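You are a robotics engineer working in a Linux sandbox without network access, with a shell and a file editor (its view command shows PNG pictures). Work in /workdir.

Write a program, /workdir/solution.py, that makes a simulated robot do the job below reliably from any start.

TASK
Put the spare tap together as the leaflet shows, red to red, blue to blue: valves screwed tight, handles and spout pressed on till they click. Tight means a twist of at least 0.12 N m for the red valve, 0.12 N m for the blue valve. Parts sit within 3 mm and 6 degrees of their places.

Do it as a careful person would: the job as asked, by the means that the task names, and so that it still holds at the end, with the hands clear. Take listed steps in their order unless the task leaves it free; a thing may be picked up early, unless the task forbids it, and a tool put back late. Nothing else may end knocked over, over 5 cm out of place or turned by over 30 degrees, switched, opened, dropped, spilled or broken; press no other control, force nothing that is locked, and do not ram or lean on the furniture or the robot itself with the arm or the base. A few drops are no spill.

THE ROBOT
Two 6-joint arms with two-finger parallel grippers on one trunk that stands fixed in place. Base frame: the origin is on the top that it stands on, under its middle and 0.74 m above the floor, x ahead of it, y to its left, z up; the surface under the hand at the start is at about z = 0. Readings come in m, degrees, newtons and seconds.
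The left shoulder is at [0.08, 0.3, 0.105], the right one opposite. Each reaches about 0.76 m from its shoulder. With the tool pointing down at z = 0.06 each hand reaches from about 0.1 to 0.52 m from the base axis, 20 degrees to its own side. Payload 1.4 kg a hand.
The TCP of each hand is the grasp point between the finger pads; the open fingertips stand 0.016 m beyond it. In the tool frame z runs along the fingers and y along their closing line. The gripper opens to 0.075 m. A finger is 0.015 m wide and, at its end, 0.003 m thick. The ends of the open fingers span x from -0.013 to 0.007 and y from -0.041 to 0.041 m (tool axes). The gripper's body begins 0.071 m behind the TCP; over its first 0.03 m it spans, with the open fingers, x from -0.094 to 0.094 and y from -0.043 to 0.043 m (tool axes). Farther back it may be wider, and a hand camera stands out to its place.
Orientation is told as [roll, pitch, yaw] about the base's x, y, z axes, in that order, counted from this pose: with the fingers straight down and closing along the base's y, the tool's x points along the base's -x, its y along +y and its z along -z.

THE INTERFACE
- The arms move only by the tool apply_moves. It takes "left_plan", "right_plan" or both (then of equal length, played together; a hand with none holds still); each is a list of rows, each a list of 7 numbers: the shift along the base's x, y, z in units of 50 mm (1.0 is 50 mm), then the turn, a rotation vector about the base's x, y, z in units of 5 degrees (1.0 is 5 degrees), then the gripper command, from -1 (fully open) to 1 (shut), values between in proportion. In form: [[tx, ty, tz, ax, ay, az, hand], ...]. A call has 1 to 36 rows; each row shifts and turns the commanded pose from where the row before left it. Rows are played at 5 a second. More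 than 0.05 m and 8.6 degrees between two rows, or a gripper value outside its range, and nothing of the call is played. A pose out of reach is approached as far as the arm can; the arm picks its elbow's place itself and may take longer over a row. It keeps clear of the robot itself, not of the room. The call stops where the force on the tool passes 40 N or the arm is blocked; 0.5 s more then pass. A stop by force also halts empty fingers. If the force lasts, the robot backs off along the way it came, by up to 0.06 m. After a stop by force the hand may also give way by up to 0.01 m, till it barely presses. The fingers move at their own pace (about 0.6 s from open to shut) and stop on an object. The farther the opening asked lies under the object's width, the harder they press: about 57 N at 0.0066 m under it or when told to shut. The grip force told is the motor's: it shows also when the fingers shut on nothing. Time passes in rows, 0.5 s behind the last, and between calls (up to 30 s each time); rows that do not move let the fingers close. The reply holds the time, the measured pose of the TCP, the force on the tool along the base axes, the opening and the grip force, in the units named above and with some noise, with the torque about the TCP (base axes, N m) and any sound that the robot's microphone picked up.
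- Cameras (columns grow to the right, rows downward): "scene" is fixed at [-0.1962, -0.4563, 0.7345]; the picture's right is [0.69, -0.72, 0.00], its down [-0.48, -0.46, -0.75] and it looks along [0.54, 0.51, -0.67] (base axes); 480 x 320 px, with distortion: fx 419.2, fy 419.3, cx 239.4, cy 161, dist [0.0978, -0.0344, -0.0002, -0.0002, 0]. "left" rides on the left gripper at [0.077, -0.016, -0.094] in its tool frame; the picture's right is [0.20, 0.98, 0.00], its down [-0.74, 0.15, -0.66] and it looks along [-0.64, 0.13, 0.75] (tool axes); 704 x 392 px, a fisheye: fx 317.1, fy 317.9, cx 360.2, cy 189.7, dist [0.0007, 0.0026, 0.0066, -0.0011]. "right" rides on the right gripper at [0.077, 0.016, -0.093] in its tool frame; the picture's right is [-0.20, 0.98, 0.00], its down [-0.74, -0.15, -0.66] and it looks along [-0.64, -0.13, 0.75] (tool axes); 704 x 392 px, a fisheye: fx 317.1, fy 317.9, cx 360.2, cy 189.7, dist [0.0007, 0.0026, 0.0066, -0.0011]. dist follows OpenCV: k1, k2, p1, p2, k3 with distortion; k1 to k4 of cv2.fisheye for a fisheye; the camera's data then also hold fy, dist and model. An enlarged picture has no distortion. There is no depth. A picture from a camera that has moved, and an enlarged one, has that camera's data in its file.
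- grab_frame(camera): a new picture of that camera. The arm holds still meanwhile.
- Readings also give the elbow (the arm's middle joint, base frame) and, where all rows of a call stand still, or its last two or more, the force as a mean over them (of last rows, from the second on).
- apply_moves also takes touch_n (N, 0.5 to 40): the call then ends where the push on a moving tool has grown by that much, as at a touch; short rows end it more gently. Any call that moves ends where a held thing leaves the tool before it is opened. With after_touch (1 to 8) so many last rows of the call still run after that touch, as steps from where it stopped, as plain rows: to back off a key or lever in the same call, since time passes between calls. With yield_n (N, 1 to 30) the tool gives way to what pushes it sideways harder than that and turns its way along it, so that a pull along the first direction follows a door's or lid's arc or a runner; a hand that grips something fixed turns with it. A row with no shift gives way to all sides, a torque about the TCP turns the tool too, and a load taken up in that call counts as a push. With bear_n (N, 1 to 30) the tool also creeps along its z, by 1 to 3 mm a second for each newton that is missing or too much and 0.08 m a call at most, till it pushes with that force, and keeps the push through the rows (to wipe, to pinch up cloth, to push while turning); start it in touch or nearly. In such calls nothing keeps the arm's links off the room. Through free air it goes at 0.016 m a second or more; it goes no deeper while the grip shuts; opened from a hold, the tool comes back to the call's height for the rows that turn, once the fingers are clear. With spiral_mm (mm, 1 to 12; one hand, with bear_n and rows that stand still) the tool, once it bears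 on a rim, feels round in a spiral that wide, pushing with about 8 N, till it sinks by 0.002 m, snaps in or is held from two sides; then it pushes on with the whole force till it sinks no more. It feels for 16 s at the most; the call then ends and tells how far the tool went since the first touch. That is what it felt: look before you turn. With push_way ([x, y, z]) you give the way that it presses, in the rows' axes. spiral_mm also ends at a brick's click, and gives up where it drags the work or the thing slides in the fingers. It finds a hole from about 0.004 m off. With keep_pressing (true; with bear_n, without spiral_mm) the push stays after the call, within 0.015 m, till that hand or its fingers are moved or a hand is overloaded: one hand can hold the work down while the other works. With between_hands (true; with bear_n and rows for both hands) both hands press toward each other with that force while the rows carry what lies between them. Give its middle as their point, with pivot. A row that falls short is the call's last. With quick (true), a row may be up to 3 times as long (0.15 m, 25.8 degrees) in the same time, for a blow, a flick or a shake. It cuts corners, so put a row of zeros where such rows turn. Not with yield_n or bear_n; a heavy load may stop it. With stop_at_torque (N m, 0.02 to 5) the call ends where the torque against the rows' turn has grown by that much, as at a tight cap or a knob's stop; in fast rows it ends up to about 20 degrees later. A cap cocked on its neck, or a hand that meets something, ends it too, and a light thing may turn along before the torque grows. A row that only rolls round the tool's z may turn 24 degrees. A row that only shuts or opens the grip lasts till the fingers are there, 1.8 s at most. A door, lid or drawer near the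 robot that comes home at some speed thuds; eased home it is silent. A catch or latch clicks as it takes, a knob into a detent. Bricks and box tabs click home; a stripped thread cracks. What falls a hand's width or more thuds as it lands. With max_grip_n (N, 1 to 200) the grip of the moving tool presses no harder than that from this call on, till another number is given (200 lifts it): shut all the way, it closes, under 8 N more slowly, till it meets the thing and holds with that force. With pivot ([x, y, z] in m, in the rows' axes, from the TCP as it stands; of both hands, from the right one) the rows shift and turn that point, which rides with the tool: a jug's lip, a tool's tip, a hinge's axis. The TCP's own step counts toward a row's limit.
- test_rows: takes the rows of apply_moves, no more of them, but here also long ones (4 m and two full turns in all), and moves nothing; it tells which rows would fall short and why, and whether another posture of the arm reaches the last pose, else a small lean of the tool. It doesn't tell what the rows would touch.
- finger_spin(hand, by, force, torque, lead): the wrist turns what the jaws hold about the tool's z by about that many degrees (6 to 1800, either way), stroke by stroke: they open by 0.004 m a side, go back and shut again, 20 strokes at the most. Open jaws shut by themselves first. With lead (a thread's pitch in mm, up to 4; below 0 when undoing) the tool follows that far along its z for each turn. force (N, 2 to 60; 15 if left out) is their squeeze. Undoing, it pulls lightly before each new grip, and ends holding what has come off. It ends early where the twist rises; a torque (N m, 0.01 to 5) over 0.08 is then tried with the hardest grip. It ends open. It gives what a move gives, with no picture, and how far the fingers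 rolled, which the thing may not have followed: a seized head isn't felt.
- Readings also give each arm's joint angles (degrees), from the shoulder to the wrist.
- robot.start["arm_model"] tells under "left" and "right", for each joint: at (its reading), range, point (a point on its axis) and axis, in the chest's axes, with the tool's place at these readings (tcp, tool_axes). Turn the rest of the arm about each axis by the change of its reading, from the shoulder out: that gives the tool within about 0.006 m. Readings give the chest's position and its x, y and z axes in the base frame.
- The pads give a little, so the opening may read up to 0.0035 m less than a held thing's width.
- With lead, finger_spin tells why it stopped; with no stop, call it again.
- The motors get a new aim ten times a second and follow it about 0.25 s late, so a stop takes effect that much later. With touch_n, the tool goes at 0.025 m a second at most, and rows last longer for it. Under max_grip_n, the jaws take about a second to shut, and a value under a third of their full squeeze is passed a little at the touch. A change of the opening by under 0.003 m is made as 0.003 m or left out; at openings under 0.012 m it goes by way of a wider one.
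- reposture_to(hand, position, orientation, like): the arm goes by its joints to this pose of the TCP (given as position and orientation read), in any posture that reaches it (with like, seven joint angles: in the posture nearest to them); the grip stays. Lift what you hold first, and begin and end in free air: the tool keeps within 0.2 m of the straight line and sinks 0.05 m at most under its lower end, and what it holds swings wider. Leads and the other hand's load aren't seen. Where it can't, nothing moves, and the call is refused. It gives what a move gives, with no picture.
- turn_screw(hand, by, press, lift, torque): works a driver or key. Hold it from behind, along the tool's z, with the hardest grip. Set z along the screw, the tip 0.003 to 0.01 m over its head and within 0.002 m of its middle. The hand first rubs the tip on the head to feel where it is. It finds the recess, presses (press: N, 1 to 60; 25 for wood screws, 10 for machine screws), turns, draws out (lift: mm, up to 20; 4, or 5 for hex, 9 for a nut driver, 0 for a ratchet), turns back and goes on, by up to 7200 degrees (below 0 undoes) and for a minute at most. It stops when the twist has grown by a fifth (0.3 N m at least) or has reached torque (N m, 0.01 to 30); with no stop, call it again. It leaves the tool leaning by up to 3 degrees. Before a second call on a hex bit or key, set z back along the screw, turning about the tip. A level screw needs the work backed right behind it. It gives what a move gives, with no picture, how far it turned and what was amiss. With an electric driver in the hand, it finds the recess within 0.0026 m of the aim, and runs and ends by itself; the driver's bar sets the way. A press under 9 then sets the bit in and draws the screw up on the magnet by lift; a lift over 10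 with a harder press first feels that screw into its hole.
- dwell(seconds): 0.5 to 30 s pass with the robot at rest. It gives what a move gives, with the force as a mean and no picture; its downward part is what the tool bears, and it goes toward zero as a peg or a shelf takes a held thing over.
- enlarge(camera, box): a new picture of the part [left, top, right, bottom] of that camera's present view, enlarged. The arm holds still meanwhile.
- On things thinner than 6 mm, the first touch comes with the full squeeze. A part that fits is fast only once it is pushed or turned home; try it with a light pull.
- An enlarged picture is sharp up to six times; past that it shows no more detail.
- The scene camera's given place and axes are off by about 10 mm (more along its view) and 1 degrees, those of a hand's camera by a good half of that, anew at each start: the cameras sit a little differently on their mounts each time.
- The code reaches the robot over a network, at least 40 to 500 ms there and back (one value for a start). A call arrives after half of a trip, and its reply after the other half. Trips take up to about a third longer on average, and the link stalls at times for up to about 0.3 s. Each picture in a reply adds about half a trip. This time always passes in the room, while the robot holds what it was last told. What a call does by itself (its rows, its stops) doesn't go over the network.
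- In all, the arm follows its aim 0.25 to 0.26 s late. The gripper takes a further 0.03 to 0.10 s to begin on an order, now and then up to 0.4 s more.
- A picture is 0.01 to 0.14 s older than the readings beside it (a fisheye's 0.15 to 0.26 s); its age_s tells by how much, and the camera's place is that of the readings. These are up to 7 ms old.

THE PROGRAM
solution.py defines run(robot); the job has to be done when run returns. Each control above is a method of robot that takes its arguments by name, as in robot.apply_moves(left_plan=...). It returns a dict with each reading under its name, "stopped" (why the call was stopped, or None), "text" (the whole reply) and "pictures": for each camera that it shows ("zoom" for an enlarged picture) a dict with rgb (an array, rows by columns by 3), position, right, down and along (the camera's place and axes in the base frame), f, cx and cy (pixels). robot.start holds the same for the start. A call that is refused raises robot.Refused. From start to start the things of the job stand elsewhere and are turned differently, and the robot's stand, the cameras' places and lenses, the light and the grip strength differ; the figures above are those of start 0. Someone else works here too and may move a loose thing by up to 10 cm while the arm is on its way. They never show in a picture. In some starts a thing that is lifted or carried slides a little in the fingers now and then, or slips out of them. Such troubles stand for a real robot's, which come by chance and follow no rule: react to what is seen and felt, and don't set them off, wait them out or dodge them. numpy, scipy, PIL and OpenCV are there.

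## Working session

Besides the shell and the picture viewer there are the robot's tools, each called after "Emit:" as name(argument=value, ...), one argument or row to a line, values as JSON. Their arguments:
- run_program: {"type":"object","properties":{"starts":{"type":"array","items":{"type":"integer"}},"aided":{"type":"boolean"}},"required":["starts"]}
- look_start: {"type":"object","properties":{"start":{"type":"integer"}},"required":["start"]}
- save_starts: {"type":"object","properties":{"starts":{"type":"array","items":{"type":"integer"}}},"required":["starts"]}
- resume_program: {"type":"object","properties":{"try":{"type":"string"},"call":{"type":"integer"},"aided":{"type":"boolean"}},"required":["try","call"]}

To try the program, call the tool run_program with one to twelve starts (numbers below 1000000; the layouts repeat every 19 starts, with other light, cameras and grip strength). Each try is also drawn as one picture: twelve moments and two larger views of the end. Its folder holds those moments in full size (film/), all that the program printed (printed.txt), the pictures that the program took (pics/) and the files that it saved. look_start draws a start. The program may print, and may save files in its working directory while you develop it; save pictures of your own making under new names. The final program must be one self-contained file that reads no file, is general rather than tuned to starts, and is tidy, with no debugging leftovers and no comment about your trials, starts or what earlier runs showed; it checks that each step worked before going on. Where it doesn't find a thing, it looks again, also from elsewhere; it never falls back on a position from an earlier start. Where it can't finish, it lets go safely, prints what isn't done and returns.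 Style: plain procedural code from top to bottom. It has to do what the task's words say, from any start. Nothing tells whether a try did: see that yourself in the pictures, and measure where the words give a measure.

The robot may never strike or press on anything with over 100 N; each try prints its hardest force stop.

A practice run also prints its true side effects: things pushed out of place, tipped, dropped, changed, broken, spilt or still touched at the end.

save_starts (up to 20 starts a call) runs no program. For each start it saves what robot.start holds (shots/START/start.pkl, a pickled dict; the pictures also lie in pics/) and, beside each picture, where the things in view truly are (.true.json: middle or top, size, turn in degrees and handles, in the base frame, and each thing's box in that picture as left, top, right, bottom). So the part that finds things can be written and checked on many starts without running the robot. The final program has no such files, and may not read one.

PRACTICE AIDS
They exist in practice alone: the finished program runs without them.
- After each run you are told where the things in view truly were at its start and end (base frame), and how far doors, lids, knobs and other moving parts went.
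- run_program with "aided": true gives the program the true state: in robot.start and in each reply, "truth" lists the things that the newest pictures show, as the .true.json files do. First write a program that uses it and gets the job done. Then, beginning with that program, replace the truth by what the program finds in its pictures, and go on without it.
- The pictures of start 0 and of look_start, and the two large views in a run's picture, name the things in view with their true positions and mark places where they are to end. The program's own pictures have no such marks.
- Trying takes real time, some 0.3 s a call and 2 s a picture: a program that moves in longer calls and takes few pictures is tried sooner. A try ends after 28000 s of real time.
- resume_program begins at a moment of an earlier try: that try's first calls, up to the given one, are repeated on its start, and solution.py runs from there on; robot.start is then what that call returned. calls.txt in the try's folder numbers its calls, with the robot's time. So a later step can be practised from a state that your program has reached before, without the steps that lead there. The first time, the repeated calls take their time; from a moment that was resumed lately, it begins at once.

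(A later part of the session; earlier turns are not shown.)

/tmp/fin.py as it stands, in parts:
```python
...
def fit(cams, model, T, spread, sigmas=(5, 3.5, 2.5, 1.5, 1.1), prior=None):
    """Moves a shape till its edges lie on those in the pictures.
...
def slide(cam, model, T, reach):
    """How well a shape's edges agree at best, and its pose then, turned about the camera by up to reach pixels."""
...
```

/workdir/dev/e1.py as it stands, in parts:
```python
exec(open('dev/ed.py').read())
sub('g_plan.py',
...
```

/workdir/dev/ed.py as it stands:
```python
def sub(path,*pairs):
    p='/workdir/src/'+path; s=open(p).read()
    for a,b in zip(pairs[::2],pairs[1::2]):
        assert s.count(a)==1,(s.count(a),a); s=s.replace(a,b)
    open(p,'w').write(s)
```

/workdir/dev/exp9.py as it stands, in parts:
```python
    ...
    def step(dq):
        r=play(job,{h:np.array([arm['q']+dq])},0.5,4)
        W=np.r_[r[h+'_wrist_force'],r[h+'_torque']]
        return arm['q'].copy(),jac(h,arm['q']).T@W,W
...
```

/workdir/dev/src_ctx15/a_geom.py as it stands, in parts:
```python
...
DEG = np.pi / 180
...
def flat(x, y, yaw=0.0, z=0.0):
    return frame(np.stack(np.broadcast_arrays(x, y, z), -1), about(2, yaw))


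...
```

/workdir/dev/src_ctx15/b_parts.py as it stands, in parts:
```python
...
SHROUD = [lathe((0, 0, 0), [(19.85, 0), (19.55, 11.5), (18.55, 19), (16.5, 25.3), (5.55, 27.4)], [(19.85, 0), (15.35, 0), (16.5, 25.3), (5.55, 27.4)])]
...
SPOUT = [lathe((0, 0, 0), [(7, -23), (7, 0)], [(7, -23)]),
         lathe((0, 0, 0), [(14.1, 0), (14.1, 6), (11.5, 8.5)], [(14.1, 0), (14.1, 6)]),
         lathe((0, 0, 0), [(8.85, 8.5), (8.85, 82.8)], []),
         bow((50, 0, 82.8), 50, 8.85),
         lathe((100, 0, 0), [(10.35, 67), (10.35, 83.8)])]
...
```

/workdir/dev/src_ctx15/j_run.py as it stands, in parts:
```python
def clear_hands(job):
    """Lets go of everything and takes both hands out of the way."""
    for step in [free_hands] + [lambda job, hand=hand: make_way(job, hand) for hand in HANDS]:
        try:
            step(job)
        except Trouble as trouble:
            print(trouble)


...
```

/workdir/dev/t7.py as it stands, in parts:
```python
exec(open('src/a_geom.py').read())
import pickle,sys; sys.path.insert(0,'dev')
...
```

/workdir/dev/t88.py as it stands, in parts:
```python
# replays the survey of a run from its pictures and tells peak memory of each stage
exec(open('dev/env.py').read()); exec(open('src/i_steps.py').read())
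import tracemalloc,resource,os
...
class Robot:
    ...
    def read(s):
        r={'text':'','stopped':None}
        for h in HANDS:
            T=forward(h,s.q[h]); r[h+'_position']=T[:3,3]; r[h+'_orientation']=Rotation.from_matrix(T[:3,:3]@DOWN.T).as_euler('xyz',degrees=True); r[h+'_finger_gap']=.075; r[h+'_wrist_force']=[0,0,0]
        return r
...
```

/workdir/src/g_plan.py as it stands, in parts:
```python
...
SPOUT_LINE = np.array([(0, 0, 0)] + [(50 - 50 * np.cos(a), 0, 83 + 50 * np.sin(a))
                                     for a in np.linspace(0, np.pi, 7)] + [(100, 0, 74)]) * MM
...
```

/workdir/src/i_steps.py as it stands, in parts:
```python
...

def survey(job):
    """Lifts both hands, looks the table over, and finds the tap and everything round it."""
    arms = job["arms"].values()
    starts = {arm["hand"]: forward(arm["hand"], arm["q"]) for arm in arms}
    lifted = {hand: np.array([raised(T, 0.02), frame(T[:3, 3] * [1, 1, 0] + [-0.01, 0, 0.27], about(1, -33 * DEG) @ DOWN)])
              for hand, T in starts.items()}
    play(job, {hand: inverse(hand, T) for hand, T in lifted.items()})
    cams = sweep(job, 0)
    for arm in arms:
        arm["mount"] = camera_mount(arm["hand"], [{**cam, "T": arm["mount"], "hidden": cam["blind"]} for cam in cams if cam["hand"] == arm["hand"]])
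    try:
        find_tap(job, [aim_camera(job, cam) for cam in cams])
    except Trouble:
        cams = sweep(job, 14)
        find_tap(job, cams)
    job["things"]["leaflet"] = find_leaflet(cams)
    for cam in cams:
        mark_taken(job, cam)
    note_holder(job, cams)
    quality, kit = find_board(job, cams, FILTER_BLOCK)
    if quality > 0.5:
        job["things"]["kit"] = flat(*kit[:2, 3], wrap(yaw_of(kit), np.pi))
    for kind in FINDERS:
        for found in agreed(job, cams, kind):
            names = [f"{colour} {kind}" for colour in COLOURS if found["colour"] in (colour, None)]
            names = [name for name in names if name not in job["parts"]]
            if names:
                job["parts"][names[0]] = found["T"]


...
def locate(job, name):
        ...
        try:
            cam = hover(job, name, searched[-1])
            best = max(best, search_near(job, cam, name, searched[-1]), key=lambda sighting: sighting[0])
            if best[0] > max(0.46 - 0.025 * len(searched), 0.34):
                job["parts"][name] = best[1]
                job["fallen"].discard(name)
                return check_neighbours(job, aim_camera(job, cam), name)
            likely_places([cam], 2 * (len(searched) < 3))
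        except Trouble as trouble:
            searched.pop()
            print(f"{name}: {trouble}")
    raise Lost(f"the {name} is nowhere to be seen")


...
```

```bash
cd /workdir; cat src/d_arm.py
```

```text
# ---------------------------------------------------------------- the arms

DOWN = np.diag([-1.0, 1.0, -1.0])
UPPER_ARM, FOREARM, FOREARM_BEND, WRIST_LINK = 0.264, 0.2523, 13.75 * DEG, 0.074
WRIST_TO_TCP = np.array([0.0436, 0.0, 0.1665])
# Joints: heading, shoulder, elbow, wrist pitch, wrist sway, roll.
LOWEST = np.array([-140, -60, 30, -86, -84, -116]) * DEG
HIGHEST = np.array([140, 110, 160, 87, 84, 116]) * DEG
OPEN = 0.075


def arm_base(hand):
    return np.array([0.06, 0.3 * SIDE[hand], 0.0])


def chain(hand, q):
    """Shoulder, elbow, wrist pitch joint and tool frame for any array of postures."""
    heading, a, b, c, sway, roll = np.moveaxis(q, -1, 0)
    out = np.stack([np.cos(heading), np.sin(heading), 0 * heading], -1)

    def link(length, lean):
        return length * (out * np.sin(lean)[..., None] + UP * np.cos(lean)[..., None])

    shoulder = arm_base(hand) + 0.02 * out + 0.105 * UP
    elbow = shoulder + link(UPPER_ARM, a)
    wrist = elbow + link(FOREARM, a + b - FOREARM_BEND)
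    R = about(2, heading) @ about(1, a + b + c - np.pi) @ about(0, sway) @ DOWN @ about(2, roll)
    return shoulder, elbow, wrist, frame(wrist + link(WRIST_LINK, a + b + c) + R @ WRIST_TO_TCP, R)


def forward(hand, q):
    return chain(hand, q)[3]


def inverse(hand, T):
    """Postures for any array of tool frames; the elbow comes out straight where they are too far."""
    R = T[..., :3, :3]
    W = T[..., :3, 3] - R @ WRIST_TO_TCP - arm_base(hand)
    heading = np.arctan2(W[..., 1], W[..., 0])
    A = about(2, -heading) @ R
    x, z = A[..., 0], A[..., 2]
    lean = wrap(np.arctan2(z[..., 0], z[..., 2]) - 2.0) + 2.0
    u = np.hypot(W[..., 0], W[..., 1]) - 0.02 - WRIST_LINK * np.sin(lean)
    v = W[..., 2] - 0.105 - WRIST_LINK * np.cos(lean)
    bend = np.arccos(np.clip((u * u + v * v - UPPER_ARM ** 2 - FOREARM ** 2) / (2 * UPPER_ARM * FOREARM), -1, 1))
    a = np.arctan2(u, v) - np.arctan2(FOREARM * np.sin(bend), UPPER_ARM + FOREARM * np.cos(bend))
    x0 = -about(1, lean - np.pi)[..., 0]
    roll = np.arctan2((np.cross(x0, x) * z).sum(-1), (x0 * x).sum(-1))
    b = bend + FOREARM_BEND
    return np.stack([heading, a, b, lean - a - b, np.arcsin(np.clip(z[..., 1], -1, 1)), roll], -1)


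def within_limits(q):
    return np.clip(q, LOWEST + 4 * DEG, HIGHEST - 4 * DEG)


def joint_room(q):
    return np.minimum(q - LOWEST, HIGHEST - q).min(-1)


# ---------------------------------------------------------------- keeping clear

# Balls (x, y, z, radius in mm) that fill a finger, y from its pad, and the rest of the hand.
FINGER_BALLS = np.array([
    (4.5, 1.2, 15, 1.5), (-4.5, 1.2, 15.5, 1.5), (4.5, 2, 8, 2.2), (-3, 2, 8, 2.2), (-11, 2, 8, 2.2),
    (4, 2.5, 0, 3), (-7, 2.5, 0, 3), (-18, 2.5, 0, 3), (3, 3.5, -12, 4), (-12, 3.5, -12, 4), (-27, 3.5, -12, 4),
    (0, 6, -26, 7), (-18, 6, -26, 7), (-36, 6, -26, 7), (-3, 9, -41, 10), (-26, 9, -41, 10), (-48, 9, -41, 10),
    (-5, 12, -59, 13), (-31, 12, -59, 13), (-57, 12, -59, 13), (-83, 12, -61, 13)]) * MM
BODY_BALLS = np.array(
    [(x, y, -77, 15) for x in (-7, -44, -81) for y in (-30, 0, 30)]
    + [(-82, 0, -97, 18), (-44, 0, -100, 31), (-44, 0, -132, 33), (-44, 0, -168, 40)]) * MM
CAMERA_BALLS = np.array([(5, 3, -116, 9), (25, 6, -112, 9), (45, 10, -108, 9), (64, 13, -104, 9), (85, 17, -100, 21)]) * MM


def hand_balls(hand, gap, load=None):
    """Balls round a hand and its load, the roomier the farther they are from the grasp point."""
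    finger = FINGER_BALLS + [0, gap / 2, 0, 0]
    balls = np.vstack([finger, finger * [1, -1, 1, 1], BODY_BALLS, CAMERA_BALLS * [1, -SIDE[hand], 1, 1]])
    balls[:, 3] += 0.03 * np.maximum(-balls[:, 2], 0)
    return balls if load is None else np.vstack([balls, load])


def link_balls(shoulder, elbow, wrist, tool):
    """Balls round the upper arm, the forearm and the sway motor, which stands out along its axis."""
    t = np.linspace(0, 1, 6)[:, None]
    sway = tool[..., :3, 3] - tool[..., :3, :3] @ WRIST_TO_TCP
    motor = sway + 0.06 * unit(np.cross(sway - wrist, np.cross(elbow - shoulder, wrist - elbow)))
    upper = shoulder[..., None, :] * (1 - t) + elbow[..., None, :] * t
    fore = elbow[..., None, :] * (1 - t[1:]) + wrist[..., None, :] * t[1:]
    return (np.concatenate([upper, fore, np.stack([(wrist + motor) / 2, motor], -2)], -2),
            np.array([50, 40, 36, 36, 40, 48, 52, 48, 42, 40, 42, 38, 38]) * MM)


def block(T, half, round_by=0.0, padding=0.0):
    """An obstacle: a box, rounded about its z and padded all over; with no half width it is a cylinder."""
    return inv(T), np.array(half, float), round_by, padding, T[:3, 3], norm(half) + round_by + padding


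def drum(T, radius, bottom, top):
    return block(T @ frame([0, 0, (bottom + top) / 2 * MM]), (0, 0, (top - bottom) / 2 * MM), radius * MM)


def rod(a, b, radius):
    return block(frame((a + b) / 2, swing(UP, b - a + 1e-6)), (0, 0, norm(b - a) / 2), 0.0, radius)


def room_to(blocks, X, radii):
    """The smallest distance from balls to the obstacles, for each leading index of X; 0.1 stands for far."""
    room = np.full(X.shape[:-2], 0.1)
    low, high = X.reshape(-1, 3).min(0), X.reshape(-1, 3).max(0)
    for to_local, half, round_by, padding, centre, size in blocks:
        if norm(centre - np.clip(centre, low, high)) > size + 0.08:
            continue
        d = np.abs(X @ to_local[:3, :3].T + to_local[:3, 3]) - half
        x, y, z = d[..., 0], d[..., 1], d[..., 2]
        r = np.sqrt(np.maximum(x, 0) ** 2 + np.maximum(y, 0) ** 2) + np.minimum(np.maximum(x, y), 0) - round_by
        d = np.sqrt(np.maximum(r, 0) ** 2 + np.maximum(z, 0) ** 2) + np.minimum(np.maximum(r, z), 0)
        room = np.minimum(room, (d - radii).min(-1) - padding)
    return room


# The robot doesn't let a hand come nearer than this to the arms' feet and to the camera's pole.
SHUNNED = [rod(*(arm_base(hand) + [(0, -0.073, 0.043), (0, 0.073, 0.043)]), 0.043) for hand in HANDS] + [rod(0 * UP, 0.09 * UP, 0.056)]


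def clearance(arm, q, balls, blocks, at_table=False):
    """How far a hand and its arm are from the obstacles and the table; at_table lets the fingers come down to it."""
    hand = arm["hand"]
    shoulder, elbow, wrist, T = chain(hand, q + deflection(hand, arm["errors"], q, 0))
    X = apply(T @ twist(arm["errors"][11:]), balls[:, :3])
    links, radii = link_balls(shoulder, elbow, wrist, T)
    room = np.minimum(room_to(blocks, X, balls[:, 3]), room_to(blocks, links[..., 2:, :], radii[2:]))
    room = np.minimum(room, links[..., -1, 2] - radii[-1])
    far = balls[:, 2] < -0.035
    heights = X[..., 2] - balls[:, 3]
    room = np.minimum(room, heights[..., far].min(-1) if at_table else 0.55 * heights.min(-1))
    big = balls[:, 3] > 0.012
    gaps = norm(X[..., big, None, :] - links[..., None, :7, :], axis=-1) - balls[big, 3, None] - radii[:7]
    reckoned = apply(forward(hand, q), balls[:, :3])
    to_shoulder = norm(reckoned - shoulder[..., None, :], axis=-1) - balls[:, 3] - radii[0]
    gaps = np.min([gaps.min((-1, -2)), to_shoulder.min(-1), room_to(SHUNNED, reckoned, balls[:, 3])], 0)
    return np.minimum(room, np.where(gaps > 0.01, 1.0, gaps))


def between(q0, q1, step=3 * DEG):
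    return np.linspace(q0, q1, int(np.abs(q1 - q0).max() / step) + 2)


CHANCE = np.random.default_rng(0)


def find_path(arm, q0, q1, balls, blocks, margin=0.025):
    """Postures to pass through from q0 to q1: straight if that is clear, else by two growing trees."""
    hand, ends = arm["hand"], np.array([q0, q1])
    places = forward(hand, ends)[:, :3, 3]
    at_ends = clearance(arm, ends, balls, blocks)
    at_ends = np.minimum(0.75 * at_ends, at_ends - 0.002)

    def clear(a, b):
        q = between(a, b)
        away = norm(forward(hand, q)[:, None, :3, 3] - places, axis=-1)
        return (clearance(arm, q, balls, blocks) > np.minimum((at_ends + 0.12 * away).min(1), margin)).all()

    if clear(q0, q1):
        return [q0, q1]
    trees = [[[q0]], [[q1]]]
    for tree, T in zip(trees, forward(hand, ends)):
        for q in inverse(hand, np.array([way(T, distance) for way in (raised, backed) for distance in (0.04, 0.1)])):
            if joint_room(q) > 0 and clear(tree[0][0], q):
                tree.append(tree[0] + [q])
    for trial in range(700):
        spread = min(0.15 + trial / 400, 0.8) * np.array([0.6, 1, 1, 1.2, 1, 1])
        aim = q0 + (q1 - q0) * CHANCE.random() + CHANCE.normal(size=6) * spread - np.array([0, 0.7, 0.5, 0, 0, 0]) * spread
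        aim = within_limits(aim)
        reached = []
        for tree in trees:
            branch = min(tree, key=lambda b: norm(b[-1] - aim))
            for part in (1, 0.3, 0.1):
                q = branch[-1] + (aim - branch[-1]) * part
                if clear(branch[-1], q):
                    tree.append(branch + [q])
                    if part == 1:
                        reached.append(tree[-1])
                    break
        if len(reached) == 2:
            return shortened(hand, reached[0] + reached[1][-2::-1], clear)
    raise Trouble(f"no clear way for the {hand} arm")


def shortened(hand, path, clear):
    """Cuts a path's corners and pulls it taut, as far as it stays clear."""
    def length(q):
        return norm(np.diff(q, axis=0), axis=1).sum() + 8 * norm(np.diff(forward(hand, q)[:, :3, 3], axis=0), axis=1).sum()

    short = [path[0]]
    while len(path) > 1:
        k = next(k for k in range(len(path) - 1, 0, -1) if k == 1 or clear(path[0], path[k]))
        short += [(path[0] + path[k]) / 2, path[k]]
        path = path[k:]
    for k in CHANCE.integers(1, len(short) - 1, 600):
        a, old, b = short[k - 1:k + 2]
        new = within_limits(old + ((a + b) / 2 - old) * CHANCE.random() + CHANCE.normal(size=6) * 0.1 * CHANCE.random())
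        if length(np.array([a, new, b])) < length(np.array([a, old, b])) - 0.002 and clear(a, new) and clear(new, b):
            short[k] = new
    return short


def rows_through(frames, grip, pace):
    """Rows for apply_moves that lead through a close sequence of tool frames; pace is a share of the top speed, for all steps or each."""
    cost = np.array([max(norm(b[:3, 3] - a[:3, 3]) / 0.045, norm(rvec(b[:3, :3] @ a[:3, :3].T)) / (8.2 * DEG)) + 1e-6
                     for a, b in zip(frames[:-1], frames[1:])]) / pace
    total = np.r_[0, np.cumsum(cost)]
    rows, last = [], frames[0]
    for s in np.linspace(0, total[-1], int(np.ceil(total[-1])) + 1)[1:]:
        k = min(np.searchsorted(total, s), len(cost)) - 1
        a, b, t = frames[k], frames[k + 1], (s - total[k]) / cost[k]
        T = frame(a[:3, 3] + t * (b[:3, 3] - a[:3, 3]), rot(t * rvec(b[:3, :3] @ a[:3, :3].T)) @ a[:3, :3])
        rows.append([*((T[:3, 3] - last[:3, 3]) / 0.05), *(rvec(T[:3, :3] @ last[:3, :3].T) / (5 * DEG)), grip])
        last = T
    return [[float(v) for v in row] for row in rows]
```

```bash
cd /workdir; grep -n -A22 "^def shrouds_in" solution.py; grep -n -B1 -A3 "^class " solution.py; grep -n -B12 -A12 "Refused" solution.py; awk 'length>150 {print FNR": "$0}' solution.py; sed -n 1,30p solution.py
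```

```text
938:def shrouds_in(cam):
939-    """Looks for the dark hole in a shroud's top, with bare grey table round about."""
940-    circle = about(2, np.arange(0, 360, 22.5) * DEG)[..., 0]
941-    width = int(0.016 * cam["f"][0] / max(cam["T"][2, 3] - 0.027, 0.05)) | 1
942-    light = cv2.GaussianBlur(cam["light"], (0, 0), width / 14)
943-    hollow = cv2.morphologyEx(light, cv2.MORPH_BLACKHAT, cv2.getStructuringElement(cv2.MORPH_ELLIPSE, (width, width)))
944-    v, u = np.nonzero((hollow > 0.25) & (light == cv2.erode(light, np.ones((5, 5)))) & ~cam["hidden"])
945-    steps = np.arange(-3, 4) * MM
946-    nearby = np.stack(np.meshgrid(steps, steps, 0), -1).reshape(-1, 1, 3)
947-    found = []
948-    for p in on_level(cam, np.c_[u, v], 0.027):
949-        if not on_free_table(cam, p):
950-            continue
951-        hole, top = (sample(cam["light"], project(cam, p + nearby + r * circle)) for r in (0.003, 0.008))
952-        contrast = np.percentile(top, 30, axis=1) - hole.mean(1)
953-        p = p + nearby[contrast.argmax(), 0]
954-        around = project(cam, np.vstack([p + r * circle for r in (0.011, 0.03, 0.04)]))
955-        light, red, yellow = (sample(cam[name], around) for name in ("light", "red", "yellow"))
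956-        grey = (np.abs(red) < 0.12) & (np.abs(yellow) < 0.15)
957-        bare = shows({"hidden": cam["hidden"] | cam["taken"]}, around[16:])
958-        bare |= bare.sum() < 12
959-        even = np.abs(light[16:] - np.median(light[16:][bare])) < 0.25
960-        if contrast.max() > 0.2 and grey[:16].mean() > 0.7 and (grey[16:] & even)[bare].mean() > 0.55:
17-
18:class Trouble(Exception):
19-    """A step did not work out."""
20-
21-
22:class Unsure(Trouble):
23-    """The pictures don't show well enough where a held part is."""
24-
25-
26:class Lost(Trouble):
27-    """A part was searched for everywhere in vain."""
28-
29-
1635-        arm.update(q=q, gap=reply[hand + "_finger_gap"], force=np.array(reply[hand + "_wrist_force"]))
1636-
1637-
1638-def note_sounds(job, reply):
1639-    """Keeps track of whether the part at work has clicked home, or has come out again."""
1640-    for sound in re.findall(r"\b(snap|click|pop)\b", " ".join(re.findall("heard.*", reply["text"]))):
1641-        (job["clicked"].discard if sound == "pop" else job["clicked"].add)(job["at_work"])
1642-
1643-
1644-def call(job, control, **arguments):
1645-    try:
1646-        reply = getattr(job["robot"], control)(**arguments)
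1647:    except job["robot"].Refused as refusal:
1648-        raise Trouble(f"{control} was refused: {refusal}")
1649-    if "left_position" in reply:
1650-        note_readings(job, reply)
1651-    note_sounds(job, reply)
1652-    return reply
1653-
1654-
1655-def tool_of(arm):
1656-    return true_tool(arm["hand"], arm["errors"], arm["q"], arm["slack"])
1657-
1658-
1659-def play(job, paths, pace=1.0, rest=0, **options):
283: SHROUD = [lathe((0, 0, 0), [(19.85, 0), (19.55, 11.5), (18.55, 19), (16.5, 25.3), (5.55, 27.4)], [(19.85, 0), (15.35, 0), (16.5, 25.3), (5.55, 27.4)])]
1235:                        @ frame([0, 0, -0.0105 - abs(turn - 90) * 1e-4]), 0.04, 0.018, abs(turn - 90) / 60 + abs(lean - 85) / 60 + abs(along - 95) / 100, False)
1279:         "balls": np.vstack([np.c_[np.linspace(a, b, 3 + 3 * (a[2] == 0)), [0.011] * (3 + 3 * (a[2] == 0))] for a, b in zip(SPOUT_LINE[:-1], SPOUT_LINE[1:])]
2454:         T, quality, _ = max((fit(views, SPOUT, T, [0.003] * 3 + [2 * DEG] * 3, (7, 5, 3.5, 2.5, 1.5, 1.1)) for T in starts), key=lambda found: found[1])
import re
from itertools import product

import cv2
import numpy as np
from scipy.optimize import least_squares
from scipy.spatial.transform import Rotation

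MM = 1e-3
DEG = np.pi / 180
UP = np.array([0.0, 0.0, 1.0])
HANDS = ("left", "right")
SIDE = {"left": 1.0, "right": -1.0}
inv = np.linalg.inv
norm = np.linalg.norm


class Trouble(Exception):
    """A step did not work out."""


class Unsure(Trouble):
    """The pictures don't show well enough where a held part is."""


class Lost(Trouble):
    """A part was searched for everywhere in vain."""


# ---------------------------------------------------------------- frames
```

```bash
cd /workdir; sed -n 960,972p solution.py; grep -n "shrouds_in" -A30 src/*.py | grep -nE "show|dbg"; grep -n "^SHROUD = " src/*.py; grep -n "abs(along - 95)" -B3 -A2 src/*.py; grep -n '"balls": np.vstack(\[np.c_\[np.linspace' -A2 src/*.py
```

```text
        if contrast.max() > 0.2 and grey[:16].mean() > 0.7 and (grey[16:] & even)[bare].mean() > 0.55:
            score, T = slide(cam, SHROUD, flat(*p[:2]), 2)
            found.append({"T": flat(*p[:2]), "colour": None, "score": min(contrast.max(), 0.6) + score})
    return [one for one in found if one is max((other for other in found if apart(one["T"], other["T"]) < 0.02),
                                               key=lambda other: other["score"])]


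FINDERS = {"valve": valves_in, "handle": handles_in, "shroud": shrouds_in}
MIDDLES = {"valve": frame([0, 0, 0.031]), "handle": frame([0, 0, 0.014]), "shroud": frame([0, 0, 0.014]),
           "spout": frame([0.04, 0, 0.07])}
COLOURS = ("red", "blue")


20:src/f_find.py-98-        bare = shows({"hidden": cam["hidden"] | cam["taken"]}, around[16:])
50:src/f_find.py-128-        views = sum(shows(cam, project(cam, best["at"][:3, 3] + 0.02 * np.r_[np.eye(3), -np.eye(3)])).all()
src/b_parts.py:14:SHROUD = [lathe((0, 0, 0), [(19.85, 0), (19.55, 11.5), (18.55, 19), (16.5, 25.3), (5.55, 27.4)], [(19.85, 0), (15.35, 0), (16.5, 25.3), (5.55, 27.4)])]
src/g_plan.py-107-def bow_grasps():
src/g_plan.py-108-    """On the top of the bow of a spout that lies, with the camera over the outlet, from where it sees the collar."""
src/g_plan.py-109-    return grasp_list((frame([0.05, 0, 0.0828], about(1, along * DEG)) @ frame([-0.05, 0, 0], about(2, side * turn * DEG) @ leaning(lean))
src/g_plan.py:110:                       @ frame([0, 0, -0.0105 - abs(turn - 90) * 1e-4]), 0.04, 0.018, abs(turn - 90) / 60 + abs(lean - 85) / 60 + abs(along - 95) / 100, False)
src/g_plan.py-111-                      for along, lean, turn, side in product((60, 75, 90, 105), (70, 80, 90, 100), (70, 80, 90, 100, 110), (-1, 1)))
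src/g_plan.py-112-
src/g_plan.py:154:        "balls": np.vstack([np.c_[np.linspace(a, b, 3 + 3 * (a[2] == 0)), [0.011] * (3 + 3 * (a[2] == 0))] for a, b in zip(SPOUT_LINE[:-1], SPOUT_LINE[1:])]
src/g_plan.py-155-                           + [balls_of([(0, 0, -14, 7)])])},
src/g_plan.py-156-}
```

```bash
cd /workdir; cp -r src dev/src_ctx16; cat > /tmp/e.py <<'P'
exec(open('dev/ed.py').read())
sub('f_find.py', "score, T = slide(cam, SHROUD, flat(*p[:2]), 2)", "score = slide(cam, SHROUD, flat(*p[:2]), 2)[0]")
sub('b_parts.py', "(5.55, 27.4)], [(19.85, 0), (15.35, 0), (16.5, 25.3), (5.55, 27.4)])]", "(5.55, 27.4)],\n                [(19.85, 0), (15.35, 0), (16.5, 25.3), (5.55, 27.4)])]")
sub('g_plan.py', "1e-4]), 0.04, 0.018, abs(turn - 90) / 60", "1e-4]),\n                       0.04, 0.018, abs(turn - 90) / 60")
sub('g_plan.py', "(a[2] == 0))] for a, b in zip(SPOUT_LINE[:-1], SPOUT_LINE[1:])]\n                           + [balls_of", "(a[2] == 0))]\n                            for a, b in zip(SPOUT_LINE[:-1], SPOUT_LINE[1:])] + [balls_of")
sub('i_steps.py', "T, quality, _ = max((fit(views, SPOUT, T, [0.003] * 3 + [2 * DEG] * 3, (7, 5, 3.5, 2.5, 1.5, 1.1)) for T in starts), key=lambda found: found[1])",
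 "fits = [fit(views, SPOUT, T, [0.003] * 3 + [2 * DEG] * 3, (7, 5, 3.5, 2.5, 1.5, 1.1)) for T in starts]\n        T, quality, _ = max(fits, key=lambda found: found[1])")
sub('i_steps.py', "        except Trouble as trouble:\n            tries_left, troubled", "        except SETBACKS as trouble:\n            tries_left, troubled")
sub('j_run.py', "            step(job)\n        except Trouble as", "            step(job)\n        except SETBACKS as", "        survey(job)\n    except Trouble as", "        survey(job)\n    except SETBACKS as")
sub('a_geom.py', '    """A part was searched for everywhere in vain."""\n', '    """A part was searched for everywhere in vain."""\n\n\n# A fit to a picture that holds too little raises ValueError.\nSETBACKS = (Trouble, ValueError)\n')
P
cat dev/ed.py; python3 /tmp/e.py && bash dev/final.sh && python3 dev/unused.py; diff -r src dev/src_ctx16
```

```text
def sub(path,*pairs):
    p='/workdir/src/'+path; s=open(p).read()
    for a,b in zip(pairs[::2],pairs[1::2]):
        assert s.count(a)==1,(s.count(a),a); s=s.replace(a,b)
    open(p,'w').write(s)
  2759  18238 134190 solution.py
unused top ['run']
dups []
diff -r src/a_geom.py dev/src_ctx16/a_geom.py
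30,33d29
< # A fit to a picture that holds too little raises ValueError.
< SETBACKS = (Trouble, ValueError)
< 
< 
diff -r src/b_parts.py dev/src_ctx16/b_parts.py
14,15c14
< SHROUD = [lathe((0, 0, 0), [(19.85, 0), (19.55, 11.5), (18.55, 19), (16.5, 25.3), (5.55, 27.4)],
<                 [(19.85, 0), (15.35, 0), (16.5, 25.3), (5.55, 27.4)])]
---
> SHROUD = [lathe((0, 0, 0), [(19.85, 0), (19.55, 11.5), (18.55, 19), (16.5, 25.3), (5.55, 27.4)], [(19.85, 0), (15.35, 0), (16.5, 25.3), (5.55, 27.4)])]
diff -r src/f_find.py dev/src_ctx16/f_find.py
102c102
<             score = slide(cam, SHROUD, flat(*p[:2]), 2)[0]
---
>             score, T = slide(cam, SHROUD, flat(*p[:2]), 2)
diff -r src/g_plan.py dev/src_ctx16/g_plan.py
110,111c110
<                        @ frame([0, 0, -0.0105 - abs(turn - 90) * 1e-4]),
<                        0.04, 0.018, abs(turn - 90) / 60 + abs(lean - 85) / 60 + abs(along - 95) / 100, False)
---
>                        @ frame([0, 0, -0.0105 - abs(turn - 90) * 1e-4]), 0.04, 0.018, abs(turn - 90) / 60 + abs(lean - 85) / 60 + abs(along - 95) / 100, False)
155,156c154,155
<         "balls": np.vstack([np.c_[np.linspace(a, b, 3 + 3 * (a[2] == 0)), [0.011] * (3 + 3 * (a[2] == 0))]
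<                             for a, b in zip(SPOUT_LINE[:-1], SPOUT_LINE[1:])] + [balls_of([(0, 0, -14, 7)])])},
---
>         "balls": np.vstack([np.c_[np.linspace(a, b, 3 + 3 * (a[2] == 0)), [0.011] * (3 + 3 * (a[2] == 0))] for a, b in zip(SPOUT_LINE[:-1], SPOUT_LINE[1:])]
>                            + [balls_of([(0, 0, -14, 7)])])},
diff -r src/i_steps.py dev/src_ctx16/i_steps.py
623,624c623
<         fits = [fit(views, SPOUT, T, [0.003] * 3 + [2 * DEG] * 3, (7, 5, 3.5, 2.5, 1.5, 1.1)) for T in starts]
<         T, quality, _ = max(fits, key=lambda found: found[1])
---
>         T, quality, _ = max((fit(views, SPOUT, T, [0.003] * 3 + [2 * DEG] * 3, (7, 5, 3.5, 2.5, 1.5, 1.1)) for T in starts), key=lambda found: found[1])
915c914
<         except SETBACKS as trouble:
---
>         except Trouble as trouble:
diff -r src/j_run.py dev/src_ctx16/j_run.py
8c8
<         except SETBACKS as trouble:
---
>         except Trouble as trouble:
16c16
<     except SETBACKS as trouble:
---
>     except Trouble as trouble:
```

Emit:
run_program(
  starts=[66,67,68,69,70,71,72,73,74,75],
  aided=false,
)

```text
start 66: the program ran to its end; ended at 1711 s after 915 calls; force stops 0; side effects: none; picture: runs/057_start66/film.png
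truly, at the start (base frame, m): valve shroud middle [0.127, 0.172, 0.014], turned -59.0 degrees; valve shroud middle [0.24, 0.461, 0.014], turned -158.0 degrees; red valve middle [0.399, 0.042, 0.013], turned 109.0 degrees; red cross handle middle [0.37, 0.281, 0.014], turned -6.0 degrees; blue valve middle [0.339, -0.241, 0.013], turned 152.0 degrees; blue cross handle middle [0.364, 0.174, 0.014], turned 99.0 degrees; swan spout middle [0.148, -0.049, 0.089], turned -65.0 degrees; tap leaflet middle [0.548, 0.18, 0.133], turned -90.0 degrees; valve holder middle [0.228, -0.088, 0.014], turned -61.0 degrees; filter spout middle [0.337, 0.648, 0.085], turned -30.0 degrees; spout holder middle [0.31, 0.68, 0.013], turned -90.0 degrees; hose connector middle [0.27, 0.68, 0.036], turned -90.0 degrees
truly, at the end (base frame, m): valve shroud middle [0.239, 0.102, 0.09], turned -27.0 degrees; valve shroud middle [0.241, 0.258, 0.09], turned -157.0 degrees; red cross handle middle [0.24, 0.258, 0.12], turned 1.0 degrees; blue cross handle middle [0.24, 0.102, 0.12], turned 1.0 degrees; swan spout middle [0.191, 0.18, 0.145], turned -90.0 degrees; filter spout middle [0.337, 0.648, 0.085], turned -30.0 degrees; tap leaflet middle [0.548, 0.18, 0.133], turned -90.0 degrees; spout holder middle [0.31, 0.68, 0.013], turned -90.0 degrees; flow knob middle [0.18, 0.68, 0.011], turned -90.0 degrees; valve holder middle [0.23, -0.084, 0.014], turned -62.0 degrees
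spout: the spout can't be put there as it is held
spout: the spout can't be put there as it is held
spout: the spout can't be put there as it is held
spout: the spout can't be put there as it is held
the tap is put together

start 67: the program ran to its end; ended at 970 s after 519 calls; force stops 0; side effects: none; picture: runs/057_start67/film.png
truly, at the start (base frame, m): valve shroud middle [0.448, 0.256, 0.014], turned 39.0 degrees; valve shroud middle [0.469, 0.335, 0.014], turned 179.0 degrees; red valve middle [0.262, -0.09, 0.013], turned 93.0 degrees; red cross handle middle [0.135, 0.522, 0.014], turned -121.0 degrees; blue valve middle [0.415, -0.125, 0.013], turned 77.0 degrees; blue cross handle middle [0.378, 0.366, 0.014], turned -91.0 degrees; swan spout middle [0.397, 0.069, 0.089], turned -104.0 degrees; tap leaflet middle [0.608, 0.138, 0.133], turned -89.0 degrees; valve holder middle [0.435, -0.013, 0.014], turned -100.0 degrees; filter spout middle [0.387, 0.648, 0.085], turned -30.0 degrees; spout holder middle [0.36, 0.68, 0.013], turned -90.0 degrees; hose connector middle [0.32, 0.68, 0.036], turned -90.0 degrees; flow knob middle [0.23, 0.68, 0.011], turned -90.0 degrees
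truly, at the end (base frame, m): valve shroud middle [0.29, 0.103, 0.09], turned 24.0 degrees; valve shroud middle [0.29, 0.259, 0.09], turned 133.0 degrees; red cross handle middle [0.29, 0.258, 0.12], turned 91.0 degrees; blue cross handle middle [0.29, 0.102, 0.12], turned -89.0 degrees; swan spout middle [0.241, 0.179, 0.145], turned -89.0 degrees; filter spout middle [0.387, 0.648, 0.085], turned -30.0 degrees; flow knob middle [0.23, 0.68, 0.011], turned -90.0 degrees; spout holder middle [0.36, 0.68, 0.013], turned -90.0 degrees
the tap is put together

start 68: the program ran to its end; ended at 1382 s after 677 calls; force stops 0; side effects: none; picture: runs/057_start68/film.png
truly, at the start (base frame, m): valve shroud middle [0.467, 0.36, 0.014], turned -2.0 degrees; valve shroud middle [0.147, 0.29, 0.014], turned 104.0 degrees; red valve middle [0.453, -0.039, 0.013], turned 111.0 degrees; red cross handle middle [0.406, 0.21, 0.014], turned -48.0 degrees; blue valve middle [0.34, -0.335, 0.011], turned -62.0 degrees; blue cross handle middle [0.273, 0.279, 0.014], turned -108.0 degrees; swan spout middle [0.274, -0.099, 0.089], turned -99.0 degrees; valve holder middle [0.319, -0.176, 0.014], turned -95.0 degrees; filter spout middle [0.387, 0.548, 0.085], turned -30.0 degrees; tap leaflet middle [0.608, 0.092, 0.133], turned -87.0 degrees; spout holder middle [0.36, 0.58, 0.013], turned -90.0 degrees; hose connector middle [0.32, 0.58, 0.036], turned -90.0 degrees; filter housing middle [0.425, 0.685, 0.051], turned -90.0 degrees; filter housing middle [0.33, 0.685, 0.051], turned -90.0 degrees
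truly, at the end (base frame, m): valve shroud middle [0.29, 0.159, 0.09], turned -16.0 degrees; valve shroud middle [0.289, 0.002, 0.09], turned 106.0 degrees; red cross handle middle [0.29, 0.158, 0.12], turned -90.0 degrees; blue cross handle middle [0.29, 0.002, 0.12], turned -180.0 degrees; swan spout middle [0.241, 0.079, 0.145], turned -89.0 degrees; filter spout middle [0.387, 0.548, 0.085], turned -30.0 degrees; spout holder middle [0.36, 0.58, 0.013], turned -90.0 degrees; filter housing middle [0.235, 0.685, 0.051], turned -90.0 degrees; valve holder middle [0.318, -0.176, 0.014], turned -94.0 degrees; filter housing middle [0.33, 0.685, 0.051], turned -90.0 degrees
blue shroud: no camera gets near enough
blue shroud: no camera gets near enough
blue shroud: no camera gets near enough
blue shroud: no camera gets near enough
blue shroud: no camera gets near enough
blue shroud: the blue shroud isn't where it was
blue shroud: no camera gets near enough
blue shroud: no camera gets near enough
blue shroud: no camera gets near enough
blue shroud: the blue shroud is nowhere to be seen
blue shroud: no hand can get at the blue shroud
blue shroud: no camera gets near enough
blue shroud: no camera gets near enough
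blue shroud: no camera gets near enough
blue shroud: no camera gets near enough
the tap is put together

start 69: the program ran to its end; ended at 1044 s after 499 calls; force stops 0; side effects: none; picture: runs/057_start69/film.png
truly, at the start (base frame, m): valve shroud middle [0.185, 0.18, 0.014], turned -124.0 degrees; valve shroud middle [0.238, 0.391, 0.014], turned -12.0 degrees; red valve middle [0.292, -0.236, 0.013], turned -96.0 degrees; red cross handle middle [0.359, 0.479, 0.014], turned 2.0 degrees; blue valve middle [0.383, 0.052, 0.011], turned -180.0 degrees; blue cross handle middle [0.365, 0.394, 0.014], turned 92.0 degrees; swan spout middle [0.321, -0.053, 0.089], turned -90.0 degrees; valve holder middle [0.377, -0.123, 0.014], turned -86.0 degrees; flow knob middle [0.23, 0.68, 0.011], turned -90.0 degrees; hose connector middle [0.32, 0.68, 0.036], turned -90.0 degrees; spout holder middle [0.36, 0.68, 0.013], turned -90.0 degrees; filter housing middle [0.235, 0.785, 0.051], turned -90.0 degrees; filter housing middle [0.33, 0.785, 0.051], turned -90.0 degrees; filter housing middle [0.425, 0.785, 0.051], turned -90.0 degrees
truly, at the end (base frame, m): valve shroud middle [0.29, 0.258, 0.09], turned -125.0 degrees; valve shroud middle [0.29, 0.102, 0.09], turned -163.0 degrees; red cross handle middle [0.29, 0.258, 0.12], turned 1.0 degrees; blue cross handle middle [0.29, 0.102, 0.12], turned 90.0 degrees; swan spout middle [0.241, 0.18, 0.145], turned -90.0 degrees; filter spout middle [0.387, 0.648, 0.085], turned -30.0 degrees; spout holder middle [0.36, 0.68, 0.013], turned -90.0 degrees; valve holder middle [0.377, -0.123, 0.014], turned -86.0 degrees
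the tap is put together

start 70: the program ran to its end; ended at 916 s after 512 calls; force stops 0; side effects: none; picture: runs/057_start70/film.png
truly, at the start (base frame, m): valve shroud middle [0.135, 0.088, 0.014], turned 45.0 degrees; valve shroud middle [0.278, 0.11, 0.014], turned 142.0 degrees; red valve middle [0.455, -0.172, 0.013], turned 112.0 degrees; red cross handle middle [0.366, -0.062, 0.014], turned -132.0 degrees; blue valve middle [0.403, -0.278, 0.011], turned -63.0 degrees; blue cross handle middle [0.397, 0.172, 0.014], turned 97.0 degrees; swan spout middle [0.25, -0.368, 0.089], turned -124.0 degrees; filter spout middle [0.382, 0.353, 0.086], turned -39.0 degrees; hose connector middle [0.32, 0.381, 0.036], turned -90.0 degrees; spout holder middle [0.36, 0.381, 0.013], turned -90.0 degrees; filter housing middle [0.425, 0.485, 0.051], turned -90.0 degrees; filter housing middle [0.33, 0.485, 0.051], turned -90.0 degrees; flow knob middle [0.23, 0.38, 0.011], turned -90.0 degrees; tap leaflet middle [0.609, -0.187, 0.133], turned -89.0 degrees; valve holder middle [0.257, -0.457, 0.014], turned -120.0 degrees; filter housing middle [0.235, 0.485, 0.051], turned -90.0 degrees
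truly, at the end (base frame, m): valve shroud middle [0.291, -0.198, 0.09], turned 42.0 degrees; valve shroud middle [0.291, -0.042, 0.09], turned 139.0 degrees; red cross handle middle [0.29, -0.042, 0.12], turned 179.0 degrees; blue cross handle middle [0.29, -0.198, 0.12], turned 0.0 degrees; swan spout middle [0.241, -0.12, 0.145], turned -90.0 degrees; filter spout middle [0.382, 0.353, 0.086], turned -39.0 degrees; valve holder middle [0.257, -0.459, 0.014], turned -121.0 degrees; filter housing middle [0.33, 0.485, 0.051], turned -90.0 degrees; hose connector middle [0.32, 0.381, 0.036], turned -90.0 degrees; flow knob middle [0.23, 0.38, 0.011], turned -90.0 degrees; filter housing middle [0.425, 0.485, 0.051], turned -90.0 degrees; spout holder middle [0.36, 0.381, 0.013], turned -90.0 degrees
the tap is put together

start 71: the program ran to its end; ended at 1176 s after 633 calls; force stops 0; side effects: none; picture: runs/057_start71/film.png
truly, at the start (base frame, m): valve shroud middle [0.189, 0.146, 0.014], turned 34.0 degrees; valve shroud middle [0.216, 0.492, 0.014], turned 92.0 degrees; red valve middle [0.405, -0.178, 0.013], turned 175.0 degrees; red cross handle middle [0.421, 0.254, 0.014], turned 89.0 degrees; blue valve middle [0.406, -0.034, 0.012], turned -159.0 degrees; blue cross handle middle [0.191, 0.404, 0.014], turned 14.0 degrees; swan spout middle [0.292, -0.014, 0.089], turned -78.0 degrees; valve holder middle [0.362, -0.071, 0.014], turned -74.0 degrees; tap leaflet middle [0.59, 0.086, 0.133], turned -89.0 degrees; filter spout middle [0.387, 0.648, 0.085], turned -30.0 degrees; hose connector middle [0.32, 0.68, 0.036], turned -90.0 degrees; spout holder middle [0.36, 0.68, 0.013], turned -90.0 degrees
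truly, at the end (base frame, m): valve shroud middle [0.29, 0.259, 0.09], turned 64.0 degrees; valve shroud middle [0.29, 0.102, 0.09], turned -58.0 degrees; red cross handle middle [0.29, 0.258, 0.12], turned 91.0 degrees; blue cross handle middle [0.29, 0.102, 0.12], turned 0.0 degrees; swan spout middle [0.241, 0.18, 0.145], turned -90.0 degrees; filter spout middle [0.387, 0.648, 0.085], turned -30.0 degrees; hose connector middle [0.32, 0.68, 0.036], turned -90.0 degrees; flow knob middle [0.23, 0.68, 0.011], turned -90.0 degrees; spout holder middle [0.36, 0.68, 0.013], turned -90.0 degrees; filter housing middle [0.235, 0.785, 0.051], turned -90.0 degrees
spout: it doesn't sit right yet
the tap is put together

start 72: the program ran to its end; ended at 1028 s after 494 calls; force stops 0; side effects: none; picture: runs/057_start72/film.png
truly, at the start (base frame, m): valve shroud middle [0.362, 0.208, 0.014], turned -123.0 degrees; valve shroud middle [0.132, 0.523, 0.014], turned 50.0 degrees; red valve middle [0.384, -0.004, 0.013], turned -114.0 degrees; red cross handle middle [0.158, 0.401, 0.014], turned -57.0 degrees; blue valve middle [0.299, 0.006, 0.013], turned -175.0 degrees; blue cross handle middle [0.122, 0.169, 0.014], turned 129.0 degrees; swan spout middle [0.255, -0.092, 0.089], turned -119.0 degrees; tap leaflet middle [0.531, 0.195, 0.133], turned -90.0 degrees; valve holder middle [0.271, -0.18, 0.014], turned -115.0 degrees; filter spout middle [0.337, 0.598, 0.085], turned -30.0 degrees; spout holder middle [0.31, 0.63, 0.013], turned -90.0 degrees; hose connector middle [0.27, 0.63, 0.036], turned -90.0 degrees; flow knob middle [0.18, 0.63, 0.011], turned -90.0 degrees; filter housing middle [0.375, 0.735, 0.051], turned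 -90.0 degrees
truly, at the end (base frame, m): valve shroud middle [0.24, 0.208, 0.09], turned -153.0 degrees; valve shroud middle [0.24, 0.053, 0.09], turned 50.0 degrees; red cross handle middle [0.24, 0.208, 0.12], turned -90.0 degrees; blue cross handle middle [0.24, 0.052, 0.12], turned 90.0 degrees; swan spout middle [0.191, 0.13, 0.145], turned -90.0 degrees; filter spout middle [0.337, 0.598, 0.085], turned -30.0 degrees; hose connector middle [0.27, 0.63, 0.036], turned -90.0 degrees; valve holder middle [0.27, -0.18, 0.014], turned -115.0 degrees; spout holder middle [0.31, 0.63, 0.013], turned -90.0 degrees; flow knob middle [0.18, 0.63, 0.011], turned -90.0 degrees; tap leaflet middle [0.531, 0.195, 0.133], turned -90.0 degrees; filter housing middle [0.185, 0.735, 0.051], turned -90.0 degrees; filter housing middle [0.375, 0.735, 0.051], turned -90.0 degrees
the tap is put together

start 73: the program ran to its end; ended at 1047 s after 501 calls; force stops 0; side effects: none; picture: runs/057_start73/film.png
truly, at the start (base frame, m): valve shroud middle [0.261, 0.433, 0.014], turned -162.0 degrees; valve shroud middle [0.446, 0.483, 0.014], turned -99.0 degrees; red valve middle [0.211, 0.087, 0.013], turned 51.0 degrees; red cross handle middle [0.427, 0.187, 0.014], turned -24.0 degrees; blue valve middle [0.445, -0.107, 0.011], turned 177.0 degrees; blue cross handle middle [0.238, 0.336, 0.014], turned -71.0 degrees; swan spout middle [0.3, -0.09, 0.089], turned -106.0 degrees; flow knob middle [0.23, 0.63, 0.011], turned -90.0 degrees; valve holder middle [0.335, -0.173, 0.014], turned -102.0 degrees; filter spout middle [0.387, 0.598, 0.085], turned -30.0 degrees; spout holder middle [0.36, 0.63, 0.013], turned -90.0 degrees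; filter housing middle [0.235, 0.735, 0.051], turned -90.0 degrees; filter housing middle [0.33, 0.735, 0.051], turned -90.0 degrees; filter housing middle [0.425, 0.735, 0.051], turned -90.0 degrees
truly, at the end (base frame, m): valve shroud middle [0.29, 0.208, 0.09], turned -158.0 degrees; valve shroud middle [0.291, 0.052, 0.09], turned 173.0 degrees; red cross handle middle [0.29, 0.208, 0.12], turned 0.0 degrees; blue cross handle middle [0.29, 0.052, 0.12], turned -179.0 degrees; swan spout middle [0.241, 0.129, 0.145], turned -89.0 degrees; filter spout middle [0.387, 0.598, 0.085], turned -30.0 degrees; hose connector middle [0.32, 0.63, 0.036], turned -90.0 degrees; flow knob middle [0.23, 0.63, 0.011], turned -90.0 degrees; spout holder middle [0.36, 0.63, 0.013], turned -90.0 degrees; valve holder middle [0.334, -0.172, 0.014], turned -102.0 degrees; filter housing middle [0.235, 0.735, 0.051], turned -90.0 degrees; filter housing middle [0.33, 0.735, 0.051], turned -90.0 degrees
red valve: the red valve has slipped from the fingers
the tap is put together

start 74: the program ran to its end; ended at 1081 s after 555 calls; force stops 2, the hardest at 40 N; side effects: none; picture: runs/057_start74/film.png
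truly, at the start (base frame, m): valve shroud middle [0.336, 0.085, 0.014], turned 82.0 degrees; valve shroud middle [0.324, 0.331, 0.014], turned -171.0 degrees; red valve middle [0.365, 0.013, 0.013], turned 32.0 degrees; red cross handle middle [0.357, 0.203, 0.014], turned 115.0 degrees; blue valve middle [0.254, -0.231, 0.011], turned -17.0 degrees; blue cross handle middle [0.214, 0.295, 0.014], turned 154.0 degrees; swan spout middle [0.31, -0.071, 0.089], turned -89.0 degrees; valve holder middle [0.367, -0.14, 0.014], turned -85.0 degrees; filter spout middle [0.337, 0.548, 0.085], turned -30.0 degrees; tap leaflet middle [0.553, 0.059, 0.133], turned -89.0 degrees; spout holder middle [0.31, 0.58, 0.013], turned -90.0 degrees; hose connector middle [0.27, 0.58, 0.036], turned -90.0 degrees; filter housing middle [0.375, 0.685, 0.051], turned -90.0 degrees; filter housing middle [0.28, 0.685, 0.051], turned -90.0 degrees; filter housing middle [0.185, 0.685, 0.051], turned -90.0 degrees
truly, at the end (base frame, m): valve shroud middle [0.24, 0.158, 0.09], turned 36.0 degrees; valve shroud middle [0.239, 0.002, 0.09], turned -111.0 degrees; red cross handle middle [0.24, 0.158, 0.12], turned 1.0 degrees; blue cross handle middle [0.24, 0.002, 0.12], turned -180.0 degrees; swan spout middle [0.191, 0.08, 0.145], turned -90.0 degrees; filter spout middle [0.337, 0.548, 0.085], turned -30.0 degrees; hose connector middle [0.27, 0.58, 0.036], turned -90.0 degrees; flow knob middle [0.18, 0.58, 0.011], turned -90.0 degrees; spout holder middle [0.31, 0.58, 0.013], turned -90.0 degrees; filter housing middle [0.28, 0.685, 0.051], turned -90.0 degrees; filter housing middle [0.185, 0.685, 0.051], turned -90.0 degrees; filter housing middle [0.375, 0.685, 0.051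], turned -90.0 degrees; valve holder middle [0.367, -0.14, 0.014], turned -85.0 degrees
blue valve: the fingers missed the blue valve
the tap is put together

start 75: the program ran to its end; ended at 914 s after 494 calls; force stops 0; side effects: none; picture: runs/057_start75/film.png
truly, at the start (base frame, m): valve shroud middle [0.212, 0.147, 0.014], turned 160.0 degrees; valve shroud middle [0.459, 0.337, 0.014], turned -51.0 degrees; red valve middle [0.474, -0.215, 0.013], turned -9.0 degrees; red cross handle middle [0.395, 0.083, 0.014], turned 74.0 degrees; blue cross handle middle [0.11, 0.011, 0.014], turned 101.0 degrees; swan spout middle [0.223, -0.197, 0.089], turned -95.0 degrees; valve holder middle [0.274, -0.271, 0.014], turned -91.0 degrees; filter spout middle [0.387, 0.448, 0.085], turned -30.0 degrees; spout holder middle [0.36, 0.48, 0.013], turned -90.0 degrees; hose connector middle [0.32, 0.48, 0.036], turned -90.0 degrees; flow knob middle [0.23, 0.48, 0.011], turned -90.0 degrees; filter housing middle [0.425, 0.585, 0.051], turned -90.0 degrees; filter housing middle [0.33, 0.585, 0.051], turned -90.0 degrees; filter housing middle [0.235, 0.585, 0.051], turned -90.0 degrees; tap leaflet middle [0.609, -0.039, 0.133], turned -90.0 degrees
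truly, at the end (base frame, m): valve shroud middle [0.29, 0.059, 0.09], turned 161.0 degrees; valve shroud middle [0.291, -0.098, 0.09], turned -125.0 degrees; red cross handle middle [0.29, 0.058, 0.12], turned 90.0 degrees; blue cross handle middle [0.29, -0.098, 0.12], turned 90.0 degrees; swan spout middle [0.241, -0.019, 0.145], turned -91.0 degrees; filter spout middle [0.387, 0.448, 0.085], turned -30.0 degrees; spout holder middle [0.36, 0.48, 0.013], turned -90.0 degrees; valve holder middle [0.275, -0.271, 0.014], turned -91.0 degrees
the tap is put together
```

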